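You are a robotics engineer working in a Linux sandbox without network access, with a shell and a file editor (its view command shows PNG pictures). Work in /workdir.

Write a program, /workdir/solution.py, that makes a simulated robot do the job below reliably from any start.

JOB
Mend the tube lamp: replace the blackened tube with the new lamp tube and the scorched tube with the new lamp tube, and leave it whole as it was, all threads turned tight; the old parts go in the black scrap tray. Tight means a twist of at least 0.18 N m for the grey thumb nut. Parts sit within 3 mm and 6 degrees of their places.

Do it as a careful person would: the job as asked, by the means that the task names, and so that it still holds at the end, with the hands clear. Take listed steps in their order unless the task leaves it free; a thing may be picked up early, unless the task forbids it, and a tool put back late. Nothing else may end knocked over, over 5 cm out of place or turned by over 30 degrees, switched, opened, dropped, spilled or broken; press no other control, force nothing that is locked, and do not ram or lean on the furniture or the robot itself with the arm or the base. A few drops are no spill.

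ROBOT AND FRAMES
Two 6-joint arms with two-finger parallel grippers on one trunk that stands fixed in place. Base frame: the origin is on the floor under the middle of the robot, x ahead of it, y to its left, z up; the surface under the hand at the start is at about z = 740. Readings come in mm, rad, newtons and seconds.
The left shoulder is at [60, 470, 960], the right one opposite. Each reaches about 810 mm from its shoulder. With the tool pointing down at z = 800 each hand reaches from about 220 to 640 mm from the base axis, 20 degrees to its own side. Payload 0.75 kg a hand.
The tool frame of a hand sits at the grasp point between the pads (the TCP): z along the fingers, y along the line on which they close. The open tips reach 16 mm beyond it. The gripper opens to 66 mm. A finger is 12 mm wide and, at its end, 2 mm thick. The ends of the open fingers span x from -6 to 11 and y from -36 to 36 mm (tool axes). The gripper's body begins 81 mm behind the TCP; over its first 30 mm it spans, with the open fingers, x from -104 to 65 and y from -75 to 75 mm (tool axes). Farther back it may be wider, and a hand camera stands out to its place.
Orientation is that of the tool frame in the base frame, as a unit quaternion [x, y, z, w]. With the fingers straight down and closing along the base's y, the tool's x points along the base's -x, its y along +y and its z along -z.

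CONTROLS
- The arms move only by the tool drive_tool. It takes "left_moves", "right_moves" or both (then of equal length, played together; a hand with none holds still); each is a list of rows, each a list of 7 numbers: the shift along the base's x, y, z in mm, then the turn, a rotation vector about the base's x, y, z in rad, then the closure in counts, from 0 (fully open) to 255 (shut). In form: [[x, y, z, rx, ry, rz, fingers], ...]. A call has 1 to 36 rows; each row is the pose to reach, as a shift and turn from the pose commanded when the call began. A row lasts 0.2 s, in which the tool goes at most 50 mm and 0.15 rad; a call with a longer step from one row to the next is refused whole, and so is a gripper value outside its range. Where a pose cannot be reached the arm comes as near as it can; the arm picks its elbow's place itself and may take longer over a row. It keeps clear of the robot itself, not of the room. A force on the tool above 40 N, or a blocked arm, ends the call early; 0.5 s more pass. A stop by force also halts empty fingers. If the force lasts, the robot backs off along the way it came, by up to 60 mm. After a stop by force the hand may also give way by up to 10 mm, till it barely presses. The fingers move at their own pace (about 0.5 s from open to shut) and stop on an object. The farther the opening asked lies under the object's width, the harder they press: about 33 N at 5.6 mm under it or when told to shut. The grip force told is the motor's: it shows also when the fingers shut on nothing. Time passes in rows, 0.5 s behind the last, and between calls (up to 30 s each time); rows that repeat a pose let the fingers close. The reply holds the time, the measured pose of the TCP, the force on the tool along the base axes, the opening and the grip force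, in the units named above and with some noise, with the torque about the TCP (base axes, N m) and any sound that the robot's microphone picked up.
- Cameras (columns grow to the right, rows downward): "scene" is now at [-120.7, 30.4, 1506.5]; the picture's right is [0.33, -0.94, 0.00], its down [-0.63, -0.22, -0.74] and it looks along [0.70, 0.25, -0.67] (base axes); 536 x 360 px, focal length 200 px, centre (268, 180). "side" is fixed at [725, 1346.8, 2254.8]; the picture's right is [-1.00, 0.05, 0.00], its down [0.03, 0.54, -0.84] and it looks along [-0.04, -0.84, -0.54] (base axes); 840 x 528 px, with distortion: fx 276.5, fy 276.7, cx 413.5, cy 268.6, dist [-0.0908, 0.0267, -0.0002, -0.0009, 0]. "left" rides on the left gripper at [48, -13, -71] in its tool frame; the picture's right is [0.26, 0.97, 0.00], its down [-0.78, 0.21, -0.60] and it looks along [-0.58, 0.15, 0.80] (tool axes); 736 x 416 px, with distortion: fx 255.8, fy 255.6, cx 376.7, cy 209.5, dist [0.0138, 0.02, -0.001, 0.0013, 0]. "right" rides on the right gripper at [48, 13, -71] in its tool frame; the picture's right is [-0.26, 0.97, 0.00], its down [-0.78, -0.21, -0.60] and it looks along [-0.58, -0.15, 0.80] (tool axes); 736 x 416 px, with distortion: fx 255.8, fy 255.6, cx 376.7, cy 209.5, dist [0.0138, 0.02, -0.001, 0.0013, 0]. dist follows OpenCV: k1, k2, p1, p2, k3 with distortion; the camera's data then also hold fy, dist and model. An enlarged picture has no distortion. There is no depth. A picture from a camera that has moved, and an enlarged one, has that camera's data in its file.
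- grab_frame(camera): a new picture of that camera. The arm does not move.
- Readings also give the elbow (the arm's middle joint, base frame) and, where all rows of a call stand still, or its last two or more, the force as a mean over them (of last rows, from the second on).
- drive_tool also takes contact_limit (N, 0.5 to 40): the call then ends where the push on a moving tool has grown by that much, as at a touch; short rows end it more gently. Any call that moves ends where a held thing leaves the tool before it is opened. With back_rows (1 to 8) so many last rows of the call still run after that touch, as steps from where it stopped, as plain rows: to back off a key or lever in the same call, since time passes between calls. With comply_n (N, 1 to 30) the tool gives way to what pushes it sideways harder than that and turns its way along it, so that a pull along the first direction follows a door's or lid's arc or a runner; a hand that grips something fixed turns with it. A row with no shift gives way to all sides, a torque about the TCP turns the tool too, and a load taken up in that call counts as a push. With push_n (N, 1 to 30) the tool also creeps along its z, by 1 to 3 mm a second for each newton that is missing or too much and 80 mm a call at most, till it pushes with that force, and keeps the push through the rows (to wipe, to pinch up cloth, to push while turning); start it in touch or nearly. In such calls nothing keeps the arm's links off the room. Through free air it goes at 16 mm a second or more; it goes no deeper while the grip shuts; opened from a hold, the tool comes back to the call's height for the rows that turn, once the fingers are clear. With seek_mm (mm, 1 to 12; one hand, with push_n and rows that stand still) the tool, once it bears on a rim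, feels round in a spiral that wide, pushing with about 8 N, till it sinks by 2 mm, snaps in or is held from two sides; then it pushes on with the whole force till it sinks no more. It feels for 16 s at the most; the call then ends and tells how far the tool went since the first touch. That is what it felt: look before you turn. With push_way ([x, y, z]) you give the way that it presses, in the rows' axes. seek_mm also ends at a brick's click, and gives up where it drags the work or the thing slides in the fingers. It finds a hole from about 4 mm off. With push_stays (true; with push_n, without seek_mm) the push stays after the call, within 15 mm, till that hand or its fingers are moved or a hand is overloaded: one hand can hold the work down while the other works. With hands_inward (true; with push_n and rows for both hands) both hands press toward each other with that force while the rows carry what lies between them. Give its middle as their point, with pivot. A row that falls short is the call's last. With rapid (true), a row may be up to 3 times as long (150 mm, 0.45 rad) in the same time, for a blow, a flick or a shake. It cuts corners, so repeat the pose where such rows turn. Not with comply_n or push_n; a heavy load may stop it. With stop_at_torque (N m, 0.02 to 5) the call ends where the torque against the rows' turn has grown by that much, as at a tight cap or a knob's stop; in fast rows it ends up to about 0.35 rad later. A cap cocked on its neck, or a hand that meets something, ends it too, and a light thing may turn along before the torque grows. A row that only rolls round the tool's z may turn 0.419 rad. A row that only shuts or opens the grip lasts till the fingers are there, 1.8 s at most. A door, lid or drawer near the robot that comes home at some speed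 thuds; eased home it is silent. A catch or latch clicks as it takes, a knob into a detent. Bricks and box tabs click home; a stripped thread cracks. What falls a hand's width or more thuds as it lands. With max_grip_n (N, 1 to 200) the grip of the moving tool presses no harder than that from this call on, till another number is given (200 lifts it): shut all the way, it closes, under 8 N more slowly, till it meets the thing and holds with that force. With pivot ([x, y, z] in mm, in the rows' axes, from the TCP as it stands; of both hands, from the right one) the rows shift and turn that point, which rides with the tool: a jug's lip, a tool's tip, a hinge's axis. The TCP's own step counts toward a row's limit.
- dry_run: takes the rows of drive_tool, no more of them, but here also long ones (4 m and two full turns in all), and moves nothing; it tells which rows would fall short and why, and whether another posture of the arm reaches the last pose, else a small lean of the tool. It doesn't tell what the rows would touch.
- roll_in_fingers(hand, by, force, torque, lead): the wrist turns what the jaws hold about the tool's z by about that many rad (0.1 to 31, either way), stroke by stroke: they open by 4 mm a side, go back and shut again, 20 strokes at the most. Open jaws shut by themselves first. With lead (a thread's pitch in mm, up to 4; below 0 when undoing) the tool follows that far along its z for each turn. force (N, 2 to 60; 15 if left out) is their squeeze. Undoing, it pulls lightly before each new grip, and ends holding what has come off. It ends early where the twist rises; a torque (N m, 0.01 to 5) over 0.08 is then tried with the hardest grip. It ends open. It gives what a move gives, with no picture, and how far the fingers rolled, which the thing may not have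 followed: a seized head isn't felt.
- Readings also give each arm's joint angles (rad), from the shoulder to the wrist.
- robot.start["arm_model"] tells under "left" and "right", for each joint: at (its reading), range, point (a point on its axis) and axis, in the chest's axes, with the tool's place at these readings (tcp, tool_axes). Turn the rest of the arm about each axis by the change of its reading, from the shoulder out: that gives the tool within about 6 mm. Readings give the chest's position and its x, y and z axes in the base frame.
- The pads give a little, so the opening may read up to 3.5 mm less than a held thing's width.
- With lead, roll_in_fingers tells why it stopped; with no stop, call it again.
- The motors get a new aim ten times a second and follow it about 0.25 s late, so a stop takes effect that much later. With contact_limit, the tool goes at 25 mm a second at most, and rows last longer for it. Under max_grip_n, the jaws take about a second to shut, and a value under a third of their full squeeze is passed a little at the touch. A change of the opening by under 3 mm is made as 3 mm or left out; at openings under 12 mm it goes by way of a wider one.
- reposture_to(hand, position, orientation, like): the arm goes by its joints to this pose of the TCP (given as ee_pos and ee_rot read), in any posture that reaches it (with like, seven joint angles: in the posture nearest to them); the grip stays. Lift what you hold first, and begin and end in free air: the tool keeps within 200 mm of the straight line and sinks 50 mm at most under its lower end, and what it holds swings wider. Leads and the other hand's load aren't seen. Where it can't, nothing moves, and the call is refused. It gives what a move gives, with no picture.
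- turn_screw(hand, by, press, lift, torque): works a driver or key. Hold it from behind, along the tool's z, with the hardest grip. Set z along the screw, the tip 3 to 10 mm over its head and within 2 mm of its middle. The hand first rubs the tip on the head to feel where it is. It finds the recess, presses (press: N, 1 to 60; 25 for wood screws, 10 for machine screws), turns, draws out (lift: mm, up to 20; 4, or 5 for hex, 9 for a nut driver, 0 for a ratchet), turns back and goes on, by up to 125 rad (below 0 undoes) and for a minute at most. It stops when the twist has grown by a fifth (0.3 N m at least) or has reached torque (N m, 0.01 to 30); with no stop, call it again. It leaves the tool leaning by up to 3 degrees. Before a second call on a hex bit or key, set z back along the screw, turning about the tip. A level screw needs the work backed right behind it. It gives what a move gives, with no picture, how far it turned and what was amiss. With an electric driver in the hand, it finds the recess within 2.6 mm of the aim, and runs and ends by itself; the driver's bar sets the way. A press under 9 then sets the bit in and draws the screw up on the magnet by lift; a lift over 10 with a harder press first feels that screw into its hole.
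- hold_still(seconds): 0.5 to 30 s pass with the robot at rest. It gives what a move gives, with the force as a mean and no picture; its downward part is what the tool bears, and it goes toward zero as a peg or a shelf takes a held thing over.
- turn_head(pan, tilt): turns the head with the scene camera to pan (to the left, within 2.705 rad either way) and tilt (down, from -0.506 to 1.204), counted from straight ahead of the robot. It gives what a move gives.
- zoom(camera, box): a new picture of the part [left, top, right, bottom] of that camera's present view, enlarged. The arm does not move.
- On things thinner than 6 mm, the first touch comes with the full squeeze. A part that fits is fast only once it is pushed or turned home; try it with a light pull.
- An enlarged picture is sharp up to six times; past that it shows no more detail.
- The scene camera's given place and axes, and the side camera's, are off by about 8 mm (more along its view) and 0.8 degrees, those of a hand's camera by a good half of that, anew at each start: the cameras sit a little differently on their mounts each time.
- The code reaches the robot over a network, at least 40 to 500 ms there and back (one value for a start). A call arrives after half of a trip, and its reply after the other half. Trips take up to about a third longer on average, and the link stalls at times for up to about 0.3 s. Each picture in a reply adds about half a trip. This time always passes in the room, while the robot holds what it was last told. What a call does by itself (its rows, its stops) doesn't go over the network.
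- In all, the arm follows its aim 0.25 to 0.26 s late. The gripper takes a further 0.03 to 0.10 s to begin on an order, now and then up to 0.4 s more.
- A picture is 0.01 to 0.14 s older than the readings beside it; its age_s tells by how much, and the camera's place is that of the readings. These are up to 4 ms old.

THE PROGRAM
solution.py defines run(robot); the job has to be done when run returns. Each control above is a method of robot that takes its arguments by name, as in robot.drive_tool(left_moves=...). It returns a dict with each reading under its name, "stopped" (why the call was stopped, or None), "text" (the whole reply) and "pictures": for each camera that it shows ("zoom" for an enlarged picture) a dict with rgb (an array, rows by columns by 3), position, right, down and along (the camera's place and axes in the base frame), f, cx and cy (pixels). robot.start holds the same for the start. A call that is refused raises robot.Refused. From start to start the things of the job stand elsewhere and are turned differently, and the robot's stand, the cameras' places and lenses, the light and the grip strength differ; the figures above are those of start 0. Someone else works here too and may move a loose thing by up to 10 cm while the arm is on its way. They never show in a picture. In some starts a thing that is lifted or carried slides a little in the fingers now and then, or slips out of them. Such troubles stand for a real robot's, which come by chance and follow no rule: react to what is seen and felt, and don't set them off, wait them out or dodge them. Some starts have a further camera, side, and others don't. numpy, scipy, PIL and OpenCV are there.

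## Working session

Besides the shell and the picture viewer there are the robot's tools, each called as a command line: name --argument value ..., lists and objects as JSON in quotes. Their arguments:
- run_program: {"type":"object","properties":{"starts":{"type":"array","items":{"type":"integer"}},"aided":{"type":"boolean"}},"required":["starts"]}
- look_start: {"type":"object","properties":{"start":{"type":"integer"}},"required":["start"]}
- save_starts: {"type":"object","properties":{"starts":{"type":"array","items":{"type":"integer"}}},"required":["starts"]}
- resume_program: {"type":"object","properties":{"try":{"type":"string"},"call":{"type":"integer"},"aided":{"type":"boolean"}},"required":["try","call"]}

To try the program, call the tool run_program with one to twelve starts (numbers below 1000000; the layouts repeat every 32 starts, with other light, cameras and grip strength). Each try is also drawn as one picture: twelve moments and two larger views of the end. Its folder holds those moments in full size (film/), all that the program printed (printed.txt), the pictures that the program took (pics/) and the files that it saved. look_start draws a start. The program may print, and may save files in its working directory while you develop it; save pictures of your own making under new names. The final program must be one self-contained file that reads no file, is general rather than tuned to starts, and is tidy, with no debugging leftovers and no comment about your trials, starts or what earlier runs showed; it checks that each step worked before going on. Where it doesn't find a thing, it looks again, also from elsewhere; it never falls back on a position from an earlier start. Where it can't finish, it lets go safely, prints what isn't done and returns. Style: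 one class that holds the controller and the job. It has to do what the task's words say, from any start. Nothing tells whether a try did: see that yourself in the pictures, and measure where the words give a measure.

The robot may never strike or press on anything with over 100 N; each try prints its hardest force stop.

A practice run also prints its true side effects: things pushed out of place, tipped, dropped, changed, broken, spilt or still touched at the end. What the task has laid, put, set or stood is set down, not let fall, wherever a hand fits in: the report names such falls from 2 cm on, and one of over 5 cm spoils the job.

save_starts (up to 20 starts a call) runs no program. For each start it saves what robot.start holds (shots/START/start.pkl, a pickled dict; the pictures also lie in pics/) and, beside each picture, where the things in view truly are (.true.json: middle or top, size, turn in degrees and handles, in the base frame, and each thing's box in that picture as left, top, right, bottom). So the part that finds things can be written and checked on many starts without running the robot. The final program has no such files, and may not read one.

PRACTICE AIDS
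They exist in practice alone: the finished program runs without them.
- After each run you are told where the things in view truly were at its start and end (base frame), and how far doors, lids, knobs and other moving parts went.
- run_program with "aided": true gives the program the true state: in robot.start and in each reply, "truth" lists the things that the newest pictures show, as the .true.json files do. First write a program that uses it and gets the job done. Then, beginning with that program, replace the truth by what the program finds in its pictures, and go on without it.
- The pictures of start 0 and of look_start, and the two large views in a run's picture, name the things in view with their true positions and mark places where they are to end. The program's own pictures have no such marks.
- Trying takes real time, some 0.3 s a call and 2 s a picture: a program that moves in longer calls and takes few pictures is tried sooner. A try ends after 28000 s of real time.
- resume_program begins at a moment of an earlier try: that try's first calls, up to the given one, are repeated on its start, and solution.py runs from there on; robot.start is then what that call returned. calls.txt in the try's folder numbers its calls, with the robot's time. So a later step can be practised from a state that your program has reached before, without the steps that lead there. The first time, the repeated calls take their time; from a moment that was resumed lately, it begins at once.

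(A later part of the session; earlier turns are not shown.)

```bash
cd /workdir && cat src/e_find.py src/f_plan.py
```

```text
    # ---- finding things

    def best_fit(self, views, shape, low, high, yaws, cell=4.0, floor=TABLE, doubt=(10, 10, 6, 2, 2, 4), swing=False):
        """All fits of a model that stands somewhere in a region, the best first."""
        fits = []
        for view in views:
            for guess in search(view, shape, low, high, yaws, cell, 2 if len(views) > 1 else 5, floor):
                fits.append(locate(view, shape, guess, doubt, 10, swing))
                fits[-1].view = view
        return sorted(fits, key=lambda fit: -fit.score)

    def survey(self):
        """Look over the table, find the lamp and calibrate both arms on it."""
        for arm in self.arms:
            self.jump(arm, hand([290, -560 * arm.sign, 1060], 0))
        for arm, targets in ((self.left, [(420, 720), (600, 620), (420, 500), (600, 380), (430, 300), (440, 150), (430, 0)]),
                             (self.right, [(420, -450), (600, -300), (420, -200), (620, -60), (430, -40), (440, 120)])):
            views = self.overlook(arm, targets)
            self.calibrate_camera(arm, views)
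            self.views += views
        shape, doubt = closed_lamp(), (20, 20, 20, 4, 4, 4)
        fits = self.best_fit(self.views[3:7] + self.views[-4:], shape, (280, -200), (620, 480), np.arange(-170, -9, 4.0),
                             doubt=doubt, swing=True)
        if fits[0].share < 0.65:
            raise RuntimeError("the lamp is not to be seen")
        self.lamp = make_thing("lamp", shape, LAMP_BOX, on_table(*fits[0].pose[:2, 3], yaw_of(fits[0].pose)))
        fixes = [(fit.view.arm, fit.view.q, inverse(fit.view.tool) @ fit.pose) for fit in fits
                 if fit.share > 0.65 and fit.score > 0.5 * fits[0].score and norm(fit.pose[:3, 3] - fits[0].pose[:3, 3]) < 120]
        for arm in self.arms:
            self.calibrate_joints(fixes)
            for pose in self.viewpoints(arm, apply(self.lamp.pose, [0, 20, FLANGE]), 7, (170, 300), 930):
                self.jump(arm, pose)
                view = self.look(arm)
                self.views.append(view)
                fit = locate(view, shape, self.lamp.pose, doubt, 45, True)
                if fit.share > 0.65 and fit.support > 60:
                    fixes.append((arm, view.q, inverse(view.tool) @ fit.pose))
                    self.calibrate_joints(fixes)
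            self.park(arm)
        print(np.degrees(self.left.offsets), np.degrees(self.right.offsets), self.lamp.pose[:2, 3], yaw_of(self.lamp.pose), len(fixes))  #D
        for view in self.views:
            view.tool = forward(view.arm, view.q + view.arm.offsets)
            view.pose = view.tool @ view.arm.camera

    def map_table(self):
        """Find the trays, the table's edges and whatever else stands on it."""
        own = [[view for view in self.views if view.arm is arm] for arm in self.arms]
        trays = []
        for name, shape, views, low, high in (("tube tray", stock_model(), own[0][:5], (280, 200), (640, 780)),
                                              ("scrap tray", scrap_model(), own[1][:5], (280, -580), (660, -20))):
            fit = self.best_fit(views, shape, low, high, np.arange(-180, 0, 5.0))[0]
            if fit.share < 0.7:
                raise RuntimeError(f"the {name} is not to be seen")
            trays.append(make_thing(name, shape, TRAY_BOX, on_table(*fit.pose[:2, 3], yaw_of(fit.pose))))
        self.stock, self.scrap = trays
        likeness = np.concatenate([wood_likeness(views, self.lamp.pose) for views in own])
        votes, looks = (likeness > 0.55).sum(0), np.isfinite(likeness).sum(0)
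        wood = (votes > 0) & (votes >= 0.5 * looks) | (looks == 0) & footprint(self.lamp.pose, LAMP_BOX, 70)
        wood |= footprint(self.lamp.pose, LAMP_BOX, 12)
        rows = np.flatnonzero(wood[:, 30:80].mean(1) > 0.7)
        top = np.zeros_like(wood)
        top[rows[0]:rows[-1] + 1, np.flatnonzero(wood[rows].mean(0) > 0.5)[0]:] = True
        clutter = top & ~wood & (MAP_POINTS[..., 0] > 500)
        for tray in trays:
            clutter &= ~footprint(tray.pose, TRAY_BOX, 25)
        self.from_edge = depths(top)
        self.from_clutter = depths(cv2.morphologyEx(clutter.astype(np.uint8), cv2.MORPH_OPEN, np.ones((9, 9))) == 0)
        self.views = []

    def look_past(self, arm):
        """A view in which what the hand carries is blanked out."""
        view = self.look(arm)
        if arm.thing:
            block(view, apply(view.tool @ arm.held, corners(*np.array(arm.thing.box) + [[-2], [2]])))
        return view

    def is_apart(self, thing, pose):
        """Whether a place is not that of the thing's twin."""
        return all(norm(pose[:2, 3] - other.pose[:2, 3]) > 15
                   for other in self.loose if other is not thing and other.name == thing.name)

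    def fix(self, arm, thing, reach=25, doubt=None):
        """Correct a thing's place from where the hand is now; tell whether it is seen there.

        Without a doubt given, a poor fit is also tried farther along the thing's edges, in case it was moved."""
        view = self.look_past(arm)
        fit = max((locate(view, thing.shape, resting(thing) @ about(thing.shape.centre, turn(X, tilt)), doubt or thing.doubt, reach)
                   for tilt in thing.tilts), key=lambda fit: fit.score)
        if fit.share < 0.85 and doubt is None:
            for step in np.concatenate([np.outer((-75, -50, -25, 25, 50, 75), axis) for axis in (X, Y)]):
                rival = locate(view, thing.shape, resting(thing) @ shift(*step), thing.doubt, 25)
                if rival.share > max(fit.share + 0.05, 0.75) and rival.score > fit.score + 3 and self.is_apart(thing, rival.pose):
                    fit = rival
        self.debug("fix " + thing.name, view, thing.shape, fit, thing.pose)  #D
        seen = fit.share > 0.58 and fit.support > 8
        if seen:
            thing.pose = fit.pose
        return seen

    def find(self, arm, thing):
        """Search for a thing round its last known place, from above and then from other sides."""
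        size = norm(np.subtract(*thing.box)[:2])
        middle, yaw = apply(resting(thing), thing.shape.centre), yaw_of(thing.pose)
        for offset, swing in (((0, 0), 45), ((-80, 0), 180), ((0, 100), 180), ((0, -100), 180), ((80, 0), 180)):
            pose = self.aimed(arm, middle + [*offset, 0], 260 + 0.4 * size)
            if pose is None or pose[2, 3] < CARRY_LEVEL - 30:
                continue
            self.travel(arm, pose)
            view = self.look_past(arm)
            fits = self.best_fit([view], thing.shape, thing.pose[:2, 3] - 150, thing.pose[:2, 3] + 150,
                                 yaw + np.arange(-swing, swing + 1, 5.0), 1 + size / 120, thing.level)
            fits = [fit for fit in fits if self.is_apart(thing, fit.pose)]
            if fits: self.debug("find " + thing.name, view, thing.shape, fits[0], thing.pose)  #D
            if fits and fits[0].share > 0.72 and fits[0].support > 8:
                thing.pose = fits[0].pose
                return
        raise RuntimeError(f"the {thing.name} is not to be seen")

    def fix_held(self, arm):
        """Measure how the thing lies in the fingers."""
        view, thing = self.look(arm), arm.thing
        fits = [locate(view, thing.shape, view.tool @ about(9 * Z, turn(Y, tilt)) @ arm.held, thing.slip, 25)
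                for tilt in (0, -6, 6)]
        fit = max(fits, key=lambda fit: fit.score)
        self.debug("held " + thing.name, view, thing.shape, fit, view.tool @ arm.held)  #D
        if fit.share > 0.5:
            arm.held = inverse(view.tool) @ fit.pose

    # ---- taking and leaving things

    def hover(self, arm, thing, relative, opening=None):
        """Bring the hand to a pose that is tied to a thing, and see the thing from there."""
        for _ in range(3):
            self.travel(arm, thing.pose @ relative)
            if opening is not None and opening != arm.opening:
                self.grip(arm, opening)
            expected = thing.pose
            if not self.fix(arm, thing):
                self.find(arm, thing)
            elif norm(difference(thing.pose @ relative, expected @ relative)[:3]) < 15:
                return
        raise InterruptedError(f"the {thing.name} is not where it seemed to be")

    def close_in(self, arm, thing, grip, opening, back=70):
        """Put the open fingers round a grip on a thing, looking on the way down."""
        self.hover(arm, thing, grip @ shift(z=-back), opening)
        for heights, speed in (((22,), 70), ((6, 0), 40)):
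            expected = thing.pose @ grip
            self.move(arm, *[shift(z=height) @ expected for height in heights], speed=speed)
            if not self.fix(arm, thing, 15) or norm(difference(thing.pose @ grip, expected)[:3]) > 9:
                raise InterruptedError(f"the {thing.name} has gone from its place")
        self.settle(arm, thing.pose @ grip, 1.0, 2)
        self.show(arm, "closed in", thing.pose @ grip)  #D
        if norm(difference(thing.pose @ grip, self.tool(arm))[:3]) > 4:
            raise InterruptedError(f"the fingers don't get round the {thing.name}")

    def grasp(self, arm, thing):
        if abs(self.grip(arm, 0, thing.squeeze) - thing.width) > 3.5:
            raise InterruptedError(f"the fingers missed the {thing.name}")
        arm.thing, arm.held = thing, inverse(self.tool(arm)) @ thing.pose
        self.show(arm, "grasped " + thing.name, thing.pose)  #D

    def pick(self, arm, thing, grip):
        """Lift a thing that lies free."""
        self.close_in(arm, thing, grip, min(thing.width + 20, 44))
        self.grasp(arm, thing)
        self.move(arm, shift(z=45) @ self.tool(arm), speed=50)
        self.fix_held(arm)

    def let_go(self, arm, room=16):
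        """Stop pushing and open the fingers."""
        if arm.thing:
            arm.thing.pose, arm.thing = self.tool(arm) @ arm.held, None
        self.play(arm, shift(z=0.3) @ self.tool(arm), min(self.width(arm) + room, OPEN))

    def put_down(self, arm, place, room=16):
        """Carry the thing to a place, lower it until it rests there and leave it."""
        thing = arm.thing
        self.travel(arm, shift(z=35) @ place @ inverse(arm.held))
        self.fix_held(arm)
        goal = place @ inverse(arm.held)
        self.move(arm, shift(z=8) @ goal, speed=50)
        for depth in (4, 9, 14):
            self.move(arm, shift(z=-depth) @ goal, speed=15, free=False)
            self.show(arm, f"down {depth}", goal)  #D
            if self.tool(arm)[2, 3] > goal[2, 3] - depth + 1.5:
                break
        self.let_go(arm, room)
        thing.level = thing.pose[2, 3]
        self.move(arm, shift(z=45) @ self.tool(arm), speed=60)

    # ---- planning

    def room(self, *things):
        """The distance of each of the map's cells from the trays, the loose things and the given ones."""
        covered = [footprint(thing.pose, thing.box) for thing in (self.stock, self.scrap, *self.loose, *things)]
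        return depths(~np.any(covered, 0))

    def holder_margin(self, lamps):
        """The right arm's margin for pressing on the lamp's right wall."""
        place = facing(self.right, lamps @ shift(124, -45, 88))
        return np.max([self.margin(self.right, place @ pinch([0, 0, 0], 0, lean)) for lean in (30, 45)], 0)

    def holder_grip(self, socket):
        """How the right hand best presses on the lamp and stays clear of the left one at a socket."""
        arm, lamp, grips, worth = self.right, resting(self.lamp), [], []
        for y, swing, lean, roll in product((-68, -45, -22, 22, 45, 68), range(-60, 61, 15), range(20, 71, 10), (0, 90, -90, 150, -150)):
            tilt = hand([0, 0, 0], swing, lean) @ turn(Z, roll)
            tips = apply(tilt, [[0, 0, 16], [9.6, 0, 16]])
            grips.append(facing(arm, lamp @ shift(124, y, 88)) @ shift(*-tips[tips[:, 2].argmin()]) @ tilt)
            worth.append(-abs(y - 35) / 10 - abs(swing) / 10 - abs(lean - 35) / 5 - abs(roll) / 50)
        grips = np.array(grips)
        body = hand_points(grips)[:, HAND_POINTS[:, 2] < -50]
        clear = body[..., 2].min(1) > TABLE + 45
        for obstacle, height in ((depths(~footprint(lamp, LAMP_BOX)), 130), (self.room(), 80), (self.from_clutter, 250)):
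            clear &= ((map_values(obstacle, body) > 12) | (body[..., 2] > TABLE + height)).all(1)
        busy = [lamp @ SOCKETS[socket] @ shift(0, y, z) @ BASE_GRIP for y, z in ((2, 0), (-18, 0), (-18, 35), (0, 35), (-30, 70), (-30, 120))]
        gaps, margins = hand_gaps(grips, busy), self.lifted_margin(arm, grips, 30)
        best = (worth + 2 * np.minimum(gaps, 35) + 400 * np.minimum(margins, 0.08) + 100 * clear).argmax()
        g = inverse(lamp) @ grips[best]; print("holder", socket, g[1, 3].round(), g[:3, 2], g[2, 0].round(1), gaps[best].round(), margins[best].round(2), clear[best] * 1)  #D
        return inverse(lamp) @ grips[best] if gaps[best] > 18 and margins[best] > 0 and clear[best] else None

    def nut_margins(self, lamps, side):
        return np.array([self.lifted_margin(arm, facing(arm, lamps @ shift(side * STUD_X, 0, FLANGE)) @ NUT_GRIP, 30)
                         for arm in self.arms])

    def working_margin(self, lamps):
        """How well the arms reach all that they have to do on the lamp, for a stack of its poses."""
        margins = [self.lifted_margin(self.left, lamps @ socket @ shift(y=y) @ BASE_GRIP, 40)
                   for socket in SOCKETS[::3] for y in (4, -18)]
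        margins += [self.nut_margins(lamps, side).max(0) for side in SIDES]
        return np.min([*margins, self.holder_margin(lamps)], 0)

    def choose_grip(self, thing, *poses):
        """The arm and the grip that suit a thing best in all of these poses."""
        def worth(option):
            arm, grip = option
            return min(*self.lifted_margin(arm, np.array(poses) @ grip), 0.2) - 0.3 * (1 + grip[2, 2]) - 0.01 * arm.sign
        arm, grip = max(((arm, grip) for arm in self.arms for grip in thing.grips), key=worth)
        if self.margin(arm, np.array(poses) @ grip).min() < 0:
            raise RuntimeError(f"the {thing.name} is out of reach")
        return arm, grip

    def plate_margins(self, poses):
        """The margins for holding the hood, or the reflector on it, by arm and grip."""
        return np.array([self.lifted_margin(arm, poses @ grip, 70) for arm in self.arms for grip in self.hood.grips])

    def way_is_clear(self, start, end):
        """Whether the hood can be carried from one pose to the other without coming near the clutter."""
        arm, grip = self.choose_grip(self.hood, start, end)
        path = self.route(arm, solve(arm, start @ grip) - arm.offsets, end @ grip, 200, 1)
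        poses = np.array([forward(arm, q + arm.offsets) for q in path]) @ inverse(grip)
        return least(self.from_clutter, poses, HOOD_BOX).min() > 15

    def plan_bench(self, stay):
        """Where the lamp is best worked on (None: where it is), and where its hood can wait meanwhile.

        stay is what it is worth, in mm of dragging, to leave the lamp where it stands."""
        here, room = resting(self.lamp), self.room()
        steps = np.array([[x, y, 0] for x in range(-150, 151, 10) for y in range(-200, 201, 10)])
        lamps = np.concatenate([[here], arrange(here[:3, 3] + steps, yaw_of(here) + np.arange(-30, 31, 10))])
        cost = np.linalg.norm(lamps[:, :2, 3] - here[:2, 3], axis=1) + 3 * np.degrees(np.arccos(np.clip(lamps[:, :2, 0] @ here[:2, 0], -1, 1)))
        spare = np.min([least(self.from_clutter, lamps, LAMP_BOX) - 10, least(self.from_edge, lamps, LAMP_BOX),
                        least(room, lamps, LAMP_BOX) - 35, 100 * self.working_margin(lamps) - 2], 0)
        spare[0] = min(least(room, lamps[:1], LAMP_BOX)[0] - 35, 100 * self.working_margin(here) - 2)
        cost += 12 * np.maximum(12 - spare, 0)
        cost[0] = 0 - stay if spare[0] > 0 else 40 * -spare[0] + 150 - stay

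        points = MAP_POINTS[::2, ::2][(np.minimum(room, self.from_clutter)[::2, ::2] > 90) & (self.from_edge[::2, ::2] > 50)]
        hoods = arrange(points[points[:, 0] < 720] - HOOD_BOX[0][2] * Z, np.arange(-180, 180, 10))
        clear = np.min([least(self.from_clutter, hoods, HOOD_BOX) - 10, least(room, hoods, HOOD_BOX),
                        least(self.from_edge, hoods, HOOD_BOX) + 40], 0)
        hoods, clear = hoods[clear > 5], clear[clear > 5]
        reaches = self.plate_margins(hoods) > 0.08

        plans = []
        for k in np.argsort(cost)[:250]:
            if plans and cost[k] > min(plan.cost for plan in plans):
                break
            usable = np.flatnonzero(reaches[self.plate_margins(lamps[k]) > (0.12 if k else 0.03)].any(0))
            if not len(usable):
                continue
            gap = np.minimum(clear[usable], least(depths(~footprint(lamps[k], LAMP_BOX)), hoods[usable], HOOD_BOX) - 6 * (k > 0))
            extra = 8 * np.maximum(28 - gap, 0) + np.linalg.norm(hoods[usable, :2, 3] - lamps[k][:2, 3], axis=1) / 20
            for j in np.argsort(extra)[:40:3]:
                if gap[j] > 5 and self.way_is_clear(lamps[k], hoods[usable[j]]):
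                    plans.append(Record(lamp=lamps[k] if k else None, hood=hoods[usable[j]], cost=cost[k] + extra[j], gap=gap[j], spare=spare[k]))
                    break
        if not plans:
            raise RuntimeError("there is no room for the hood")
        return min(plans, key=lambda plan: plan.cost)

    def nut_place(self, arm):
        """A bare spot near the arm's hand where a nut is out of the way."""
        hood = Record(pose=self.hood_place, box=HOOD_BOX)
        clear = np.min([self.room(hood) - 45, self.from_edge - 35, self.from_clutter - 110,
                        depths(~footprint(self.lamp.pose, LAMP_BOX)) - 110], 0)[::2, ::2]
        places = facing(arm, arrange(MAP_POINTS[::2, ::2].reshape(-1, 3), [0]))
        worth = np.minimum(np.minimum(clear.ravel(), 150 * (self.lifted_margin(arm, places @ NUT_GRIP, 80) - 0.1)), 15)
        return places[(worth - np.linalg.norm(places[:, :3, 3] - self.tool(arm)[:3, 3], axis=1) / 100).argmax()]
```

```bash
cd /workdir && cat src/c_models.py dev/devlib.py dev/x9.py dev/all.py dev/x8.py rep.py off2.py
```

```text
# ---------------------------------------------------------------- the things

SIDES = (-1, 1)
STUD_X, FLANGE, STUD_TOP = 122.0, 108.0, 119.0
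NUT_RADIUS, NUT_HEIGHT = 12.6, 14.0
SLOTS = [shift(x, 60, 22) for x in (-29, 29)]
SOCKETS = [shift(x, 85, 66) for x in (-75, -25, 25, 75)]
LAMP_BOX = (-135, -87, 0), (135, 153, 118)
HOOD_BOX = (-133, -85, 88.5), (133, 85, 134)
REFLECTOR_BOX = (-113, -75, 58), (113, 75, 100)
TRAY_BOX = (-66, -105, 0), (66, 105, 29)
TUBE_BOX = (-16, -140, -10), (16, 13, 10)
NUT_BOX = (-13, -13, 0), (13, 13, 14)
P = dict(cw=64.0, cl=104.0, ch=29.0, ci=0.5, hw=132.3, hd=83.7, fx=110.0, arch=7.6, lip=89.0, hx=39.5, hy=9.1, hz=134.0, hr=4.0, rz=108.3, ry=149.1, rx=130.6,
         lx=100.2, l0=96.2, l1=141.2, wo=132.0, wi=113.6, wf=84.0, wz=87.7, bi=76.7, bz=88.5, li=108.0, lz=84.0,
         bw=16.0, bh=10.0, bl=24.0, br=3.0, gx=7.2, gr=6.0, gl=140.0, pw=6.6, ph=5.4, pl=13.0, tz=66.0, ty=85.0, t1=25.0, t2=75.0,
         fw=112.8, fd=74.6, fz=85.6, fhx=25.0, fhy=4.0, fhz=100.0, sw=105.0, sz=58.0, holer=3.2, nr=12.6, nh=3.3)


def finger_model(width):
    edges = []
    for s in SIDES:
        inner = width / 2
        edges += [line([-1.4, s * (inner + 0.4), 12], [-21.6, s * (inner + 5.9), -44], [Z], 30, kind="outline"),
                  line([10, s * (inner + 2.8), 14.2], [16.4, s * (inner + 16), -17], [Z], 24, kind="outline"),
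                  line([1.4, s * inner, 15.95], [8.2, s * inner, 15.95], [Z], 8, kind="outline")]
    return model(edges)


def finger_hulls(width):
    blade = [[-1, -0.7, 17], [10.5, -0.7, 17], [10.5, 3, 17], [17, 16, -14], [20, 22, -35], [19, 4.5, -35],
             [-29, 6, -58], [-29, 20, -58]]
    root = [[18, 5, -30], [18, 28, -30], [25, 5, -38], [25, 28, -38], [27, 6, -50], [27, 32, -50],
            [22, 7, -62], [26, 45, -64], [-29, 7, -62], [-29, 45, -62]]
    return [(np.array(hull) + width / 2 * Y) * [1, s, 1] for s in SIDES for hull in (blade, root)]


def hood_edges(p=P):
    g = Record(**p)
    across = np.linspace(-0.97, 0.97, 40)
    edges = []
    for s in SIDES:
        edges += [line([s * g.hw, -g.hd, FLANGE], [s * g.hw, g.hd, FLANGE], [Z, s * X], 30),
                  line([s * g.hw, -g.hd, g.lip], [s * g.hw, g.hd, g.lip], [s * X], 20),
                  line([s * g.fx, -g.hd, FLANGE], [s * g.fx, g.hd, FLANGE], [Z], 24, kind="seam"),
                  line([-g.hx + 3, s * (g.hy - g.hr), g.hz - g.hr], [g.hx - 3, s * (g.hy - g.hr), g.hz - g.hr], [Z, s * Y], 14, radius=g.hr),
                  line([s * (g.hx - g.hr), -g.hy + 2, g.hz - g.hr], [s * (g.hx - g.hr), g.hy - 2, g.hz - g.hr], [Z, s * X], 4, radius=g.hr),
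                  edge(np.c_[across * g.fx, 0 * across + s * g.hd, FLANGE + g.arch * (1 - across ** 2)], X, [Z, s * Y]),
                  line([-g.hw, s * g.hd, g.lip], [g.hw, s * g.hd, g.lip], [s * Y], 40)]
        edges += [line([s * g.fx, t * g.hd, FLANGE], [s * g.hw, t * g.hd, FLANGE], [Z, t * Y], 5) for t in SIDES]
    solids = [([-g.hw, -g.hd, g.lip], [g.hw, g.hd, FLANGE]), ([-g.hx, -g.hy, 110], [g.hx, g.hy, g.hz - 1]),
              ([-70, -g.hd, 100], [70, g.hd, FLANGE + 0.7 * g.arch])]
    return edges, solids


def rear_edges(p=P):
    g = Record(**p)
    edges = [line([-g.rx + 3, g.ry - 2, g.rz - 2], [g.rx - 3, g.ry - 2, g.rz - 2], [Z, Y], 40, radius=2)]
    edges += [line([-g.lx, y, g.rz], [g.lx, y, g.rz], [Z], 30) for y in (g.l0, g.l1)]
    for s in SIDES:
        edges += [line([s * (g.rx - 2), g.hd + 3, g.rz - 2], [s * (g.rx - 2), g.ry - 3, g.rz - 2], [Z, s * X], 12, radius=2),
                  line([s * g.lx, g.l0, g.rz], [s * g.lx, g.l1, g.rz], [Z], 8)]
    return edges, [([-g.rx, g.hd - 1, 0], [g.rx, g.ry, g.rz])]


def closed_lamp(p=P):
    (hood, hood_solids), (rear, rear_solids) = hood_edges(p), rear_edges(p)
    return model(hood + rear, hood_solids + rear_solids, (0, 0, FLANGE))


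def frame_edges(p=P):
    g = Record(**p)
    edges = [line([-g.wo, -g.wf, g.wz], [g.wo, -g.wf, g.wz], [Z, -Y], 40),
             line([-105, -g.bi, g.bz], [105, -g.bi, g.bz], [Z, Y], 34)]
    solids = [([-g.wo, -g.wf, 80], [g.wo, -g.bi, g.bz])]
    for s in SIDES:
        edges += [line([s * g.wo, -g.wf, g.wz], [s * g.wo, 84, g.wz], [Z, s * X], 30),
                  line([s * g.wi, -75, g.wz], [s * g.wi, 80, g.wz], [Z, -s * X], 30)]
        edges += [line([s * STUD_X, 0, g.wz + 4], [s * STUD_X, 0, STUD_TOP - 1], [face], 6, radius=3 * t, kind="outline")
                  for t in SIDES for face in [0 * Z]]
        solids.append(np.sort([[s * g.wi, -g.wf, 0], [s * g.wo, 84, g.wz]], 0))
    return edges, solids


def box_edges(low, high, radius=0.0, pitch=3.0):
    """The twelve edges of a box, rounded by a radius."""
    middle, half = (np.array(low) + high) / 2, (np.array(high) - low) / 2 - radius
    edges = []
    for along, a, b in ((X, Y, Z), (Y, Z, X), (Z, X, Y)):
        count = max(3, int(2 * round(half @ along) / pitch))
        for s in SIDES:
            for t in SIDES:
                edges.append(line(middle + half * (s * a + t * b - along), middle + half * (s * a + t * b + along),
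                                  [s * a, t * b], count, radius=radius))
    return edges


def tube_edges(p=P):
    """The tube, with the origin where its plug leaves its base and the plug along y."""
    g = Record(**p)
    base, plug = ([-g.bw, -g.bl, -g.bh], [g.bw, 0, g.bh]), ([-g.pw, 0, -g.ph], [g.pw, g.pl, g.ph])
    edges = box_edges(*base, radius=g.br, pitch=2.7) + box_edges(*plug, pitch=2.7)
    for s in SIDES:
        edges += [line([s * g.gx, -g.bl - 2, 0], [s * g.gx, 5 - g.gl, 0], [0 * Z], 24, radius=t * g.gr, kind="outline") for t in SIDES]
        edges.append(line([s * g.gx - 3, 3 - g.gl, 0], [s * g.gx + 3, 3 - g.gl, 0], [-Y], 3, radius=3, kind="outline"))
    glass = [([s * g.gx - 4.6, 2 - g.gl, -4.6], [s * g.gx + 4.6, -g.bl, 4.6]) for s in SIDES]
    return edges, [base, plug, *glass]


def tube_model(p=P):
    return model(*tube_edges(p), (0, -12, 0))


def moved(edges, solids, offset):
    return [{**e, "points": e["points"] + offset} for e in edges], [np.array(s) + offset for s in solids]


def reflector_edges(p=P):
    g = Record(**p)
    handle = [-g.fhx, -g.fhy, g.fz], [g.fhx, g.fhy, g.fhz]
    edges = box_edges(*handle)
    for s in SIDES:
        edges += [line([s * g.fw, -g.fd, g.fz], [s * g.fw, g.fd, g.fz], [Z], 30),
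                  line([-g.fw, s * g.fd, g.fz], [g.fw, s * g.fd, g.fz], [Z], 44)]
    return edges, [handle]


def reflector_model():
    return model(*reflector_edges(), (0, 0, 86))


def open_lamp(sockets=(), reflector=False):
    """The lamp without its hood, with its reflector or with tubes in the given sockets."""
    parts = [frame_edges(), rear_edges(), *[moved(*tube_edges(), SOCKETS[k][:3, 3]) for k in sockets]]
    parts += [reflector_edges()] if reflector else []
    return model(sum((edges for edges, _ in parts), []), sum((solids for _, solids in parts), []), (0, 20, 88))


def hood_model(p=P):
    edges, solids = hood_edges(p)
    return model(edges + [ring([s * STUD_X, 0, FLANGE], p["holer"], 10) for s in SIDES], solids, (0, 0, FLANGE))


def nut_model(p=P):
    return model([ring(NUT_HEIGHT * Z, p["nr"], 32), ring(NUT_HEIGHT * Z, p["nh"], 10)], centre=(0, 0, NUT_HEIGHT))


def scrap_model(p=P):
    edges = []
    for out, half, length in ((X, p["cw"], p["cl"]), (Y, p["cl"], p["cw"])):
        for way in (-out, out):
            along = (length - 10) * np.cross(Z, way)
            for middle, face in ((half * way + p["ch"] * Z, 0.15 * Z - way), ((half - p["ci"]) * way, way)):
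                edges.append(line(middle - along, middle + along, [face], round(length / 20) * 8, kind="rim"))
    return model(edges, centre=(0, 0, 29))


def stock_model():
    """The blue tray with the new tubes in it."""
    edges, solids = [], []
    for across, along, half, length in ((X, Y, 65, 90), (Y, X, 100, 55)):
        for out in (-across, across):
            for inset, z, faces in ((0, 11.5, [Z, out]), (3, 11.5, [Z, -out]), (2, 0, [out])):
                middle = (half - inset) * out + z * Z
                edges.append(line(middle - length * along, middle + length * along, faces, length // 3 + 3))
    for slot in SLOTS:
        tube, tube_solids = moved(*tube_edges(), slot[:3, 3])
        edges, solids = edges + tube, solids + tube_solids
    return model(edges, solids, (0, 0, 20))

# ---- dev only
import pickle, time, sys, contextlib, traceback, base64, zlib
np.set_printoptions(precision=1, suppress=True, linewidth=190)
def draw(view, items, sc=1):
    im = cv2.resize(cv2.cvtColor(view.picture['rgb'], cv2.COLOR_RGB2BGR), None, fx=sc, fy=sc, interpolation=cv2.INTER_CUBIC)
    for shape, pose in items:
        s = project(view, shape, pose)
        if not len(s.index): continue
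        find_edges(view, s, 3); miss = abs(s.found - (s.spots * s.normal).sum(1)[:, None]); good = ((miss < 1.3) & (s.belief > 0)).any(1)
        for p, g, c in zip(s.spots, good, s.clear):
            if c: cv2.circle(im, tuple(np.int32(((p + .5) * sc - .5) * 16)), 13, (0, 170, 0) if g else (0, 0, 255), -1, cv2.LINE_AA, 4)
    return im
class Dev(Mender):
    def __init__(s, robot):
        s.truth = robot.start.get('truth'); s.ncall = 0; s.log = []; s.moves = []
        class Tap:
            start = robot.start
            Refused = robot.Refused
            def __getattr__(t, name):
                def f(**k):
                    s.ncall += 1
                    r = getattr(robot, name)(**k)
                    if r.get('truth'): s.truth = r['truth']
                    extra = [l for l in r['text'].split('\n') if not l.startswith(('time_s', 'left_', 'right_', 'chest', 'head pan', 'picture', 'stops so far')) and 'joints allow' not in l and l.strip()]
                    if extra and name != 'grab_frame': print(f'    <{s.ncall}>', ' '.join(extra)[:200])
                    return r
                return f
        super().__init__(Tap())
    def look(s, arm, masked=True):
        v = super().look(arm, masked)
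        v.n = s.ncall
        p = {k: x for k, x in v.picture.items() if k != 'rgb'}
        s.log.append(dict(n=s.ncall, arm=arm.name, q=v.q, offsets=arm.offsets.copy(), camera=arm.camera.copy(), width=v.width, picture=p, held=arm.held if arm.thing else None, lamp=s.lamp and s.lamp.pose, items=[]))
        return v
    def note(s, arm, goal, free):
        r = s.reading
        s.moves.append(dict(n=s.ncall, arm=arm.name, q=s.joints(arm), goal=goal, cmd=arm.command.copy(), way=arm.way.copy(), free=free, F=r[arm.name + '_wrist_force'], T=r[arm.name + '_torque']))
    def debug(s, tag, view, shape, fit, before):
        d = inverse(before @ shift(*shape.centre)) @ fit.pose @ shift(*shape.centre)
        print(f'  [{view.n}] {view.arm.name[0]} {tag} share {fit.share:.2f} sup {fit.support:.0f} sc {fit.score:.0f} moved', d[:3, 3], np.degrees(rotvec(d)))
        for e in s.log:
            if e['n'] == view.n: e['items'].append((tag, inverse(view.pose) @ fit.pose))
        cv2.imwrite(f'd{view.n:04d}_{tag.replace(" ", "_")}.jpg', draw(view, [(shape, fit.pose)]))
    def show(s, arm, tag='', frame=np.eye(4)):
        r = s.reading; T = inverse(frame) @ s.tool(arm); h = arm.name
        print(f"[{s.ncall}] {h[0]} {tag} t={r['time_s']:.0f} p={T[:3,3]} F={np.array(r[h+'_wrist_force'])} Tz={r[h+'_torque'][2]} w={r[h+'_gripper_width']} f={r[h+'_finger_force']}")
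    def tubes(s, tag):
        s.look(s.left); T = s.truth or []
        L = [t for t in T if t['name'] == 'tube lamp']
        print('   TRUTH', tag, L and (L[0]['centre'], L[0]['yaw']), [(t['centre'], t['yaw'], t['tilt']) for t in T if t['name'] == 'lamp tube'])
    def checkpoint(s, name):
        st = {k: v for k, v in s.__dict__.items() if k not in ('robot', 'reading', 'views', 'moves', 'log', 'truth')}
        pickle.dump(st, open(f'state_{name}.pkl', 'wb')); print('CHECKPOINT', name, s.ncall, s.reading['time_s'])
    def restore(s):
        n = s.ncall; s.__dict__.update(pickle.loads(zlib.decompress(base64.b64decode(STATE)))); s.ncall += n
        for t in [s.lamp, s.hood, s.reflector, s.stock, s.scrap, *getattr(s, 'nuts', [])]:
            if t: vars(t).update({**vars(make_thing('', 0, 0, t.pose)), **vars(t)})
        if s.reflector: s.reflector.tilts, s.reflector.doubt = (0, -5, 5), (6, 6, 3, 2.5, 1, 2)
    def dump(s):
        pickle.dump(dict(views=s.log, moves=s.moves), open('log.pkl', 'wb'))
def develop(robot, *steps):
    with open('out.txt', 'w', buffering=1) as out, contextlib.redirect_stdout(out):
        m = Dev(robot)
        try:
            if 'STATE' in globals(): m.restore()
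            for step in steps:
                step(m) if callable(step) else (getattr(m, step)(), m.checkpoint(step))
            print('ALL DONE')
        except Exception: traceback.print_exc(file=out)
        finally: m.dump()
def seat(m):
    m.ncall=414; arm,lamp=m.left,m.lamp
    for socket in (2,0):
        tube=m.make_tube('new tube',lamp.pose@SOCKETS[socket]); m.filled.discard(socket); lamp.shape=open_lamp(m.filled)
        m.hold_lamp(socket,25)
        m.close_in(arm,lamp,SOCKETS[socket]@BASE_GRIP,44)
        tube.pose=lamp.pose@SOCKETS[socket]; m.grasp(arm,tube); print(m.tube_offset(socket))
        m.move(arm,m.at_socket(socket,0,-1,0),speed=15,free=False,force=3*lamp.pose[:3,1])
        for force in (4,6,8,10,12,14,16):
            ph=np.arange(14)*np.pi/3; a=np.r_[4,8,8,8,8,8,8,7,6,5,4,3,0,0]
            F=np.c_[a*np.cos(ph),force+0*ph,a*np.sin(ph)*.8]@lamp.pose[:3,:3].T
            try: m.press(arm,apply(m.tool(arm)@arm.held,[0,-12,0]),F)
            except InterruptedError as e: print(e); break
            T=inverse(lamp.pose@SOCKETS[socket])@m.tool(arm)@arm.held
            m.show(arm,f'push {force} {T[:3,3]} {np.degrees(rotvec(T))} give {arm.give*1000}',lamp.pose); snap='snap' in m.reading['text']
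            if snap: print([(k,v) for k,v in m.reading.items() if k[:4] not in ('left','righ','text','pict','trut','ches','head')])
            m.tubes('')
            if snap: break
        m.press(arm,m.tool(arm)[:3,3],np.outer([force/2,3,1,1],lamp.pose[:3,1])); m.show(arm,'relaxed',lamp.pose); print(m.tube_offset(socket))
        m.let_go(arm,13); m.show(arm,'let go',lamp.pose); m.tubes('')
        m.filled.add(socket); lamp.shape=open_lamp(m.filled)
        m.move(arm,shift(z=60)@m.tool(arm),speed=50); m.tubes('up')
        m.release_lamp()
    m.park(m.right); m.checkpoint('seated')
def run(robot):
    develop(robot, seat, 'close_up', 'put_lamp_home')
def run(robot):
    develop(robot, lambda m: m.survey(), 'map_table', 'arrange_bench', 'open_up', 'change_tubes', 'close_up', 'put_lamp_home')
def run(robot):
    develop(robot, lambda m: setattr(m,'ncall',414), 'close_up', 'put_lamp_home')
def rep(f,a,b,n=1):
    s=open(f).read(); assert s.count(a)>=1,('missing',a[:60]); assert n==0 or s.count(a)==n,('count',s.count(a),a[:60]); open(f,'w').write(s.replace(a,b))
def meth(f,name,new):
    """replace def name (method or function) by new text"""
    import re
    s=open(f).read(); m=re.search(r'^( *)def '+name+r'\(',s,re.M); assert m,name
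    ind=len(m.group(1)); e=re.search(r'\n+(?= {0,%d}\S)|\Z'%ind,s[m.end():]); 
    open(f,'w').write(s[:m.start()]+new.strip('\n')+s[m.end()+e.start():]+('' if e.group(0) else '\n'))
from lib import *
import pickle, glob, os, time
ARMS={n:Record(name=n,sign=g,shoulder=np.array([60.,-470*g,960])) for n,g in (('left',-1),('right',1))}
def views(run):
    """n -> view (with .entry)"""
    L=pickle.load(open(f'runs/{run}/log.pkl','rb'))['views']; fs=sorted(glob.glob(f'runs/{run}/pics/*.png')+glob.glob(f'runs/{run}/pics/*.jpg'))
    import json
    pos={}
    for f in fs:
        j=os.path.splitext(f)[0]+'.json'
        if os.path.exists(j): pos.setdefault(tuple(np.round(json.load(open(j))['position'],1)),[]).append(f)
    out={}
    for e in L:
        c=pos.get(tuple(np.round(e['picture']['position'],1)))
        if c: e['file']=c.pop(0) if len(c)>1 else c[0]; out[e['n']]=e
    return out
def view(e,masked=True):
    p=dict(e['picture'],rgb=cv2.imread(e['file'])[...,::-1].copy()); arm=ARMS[e['arm']]
    tool=forward(arm,e['q']+e['offsets']); v=make_view(p,tool@e['camera']); v.tool,v.width,v.picture,v.arm,v.n=tool,e['width'],p,arm,e['n']
    if masked: Mender.mask_fingers(None,v)
    return v
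def sheet(ims,cols=2,name='v/a.png'):
    ims=list(ims)+[0*ims[0]]*(-len(ims)%cols); cv2.imwrite(name,np.vstack([np.hstack(ims[i:i+cols]) for i in range(0,len(ims),cols)]))
```

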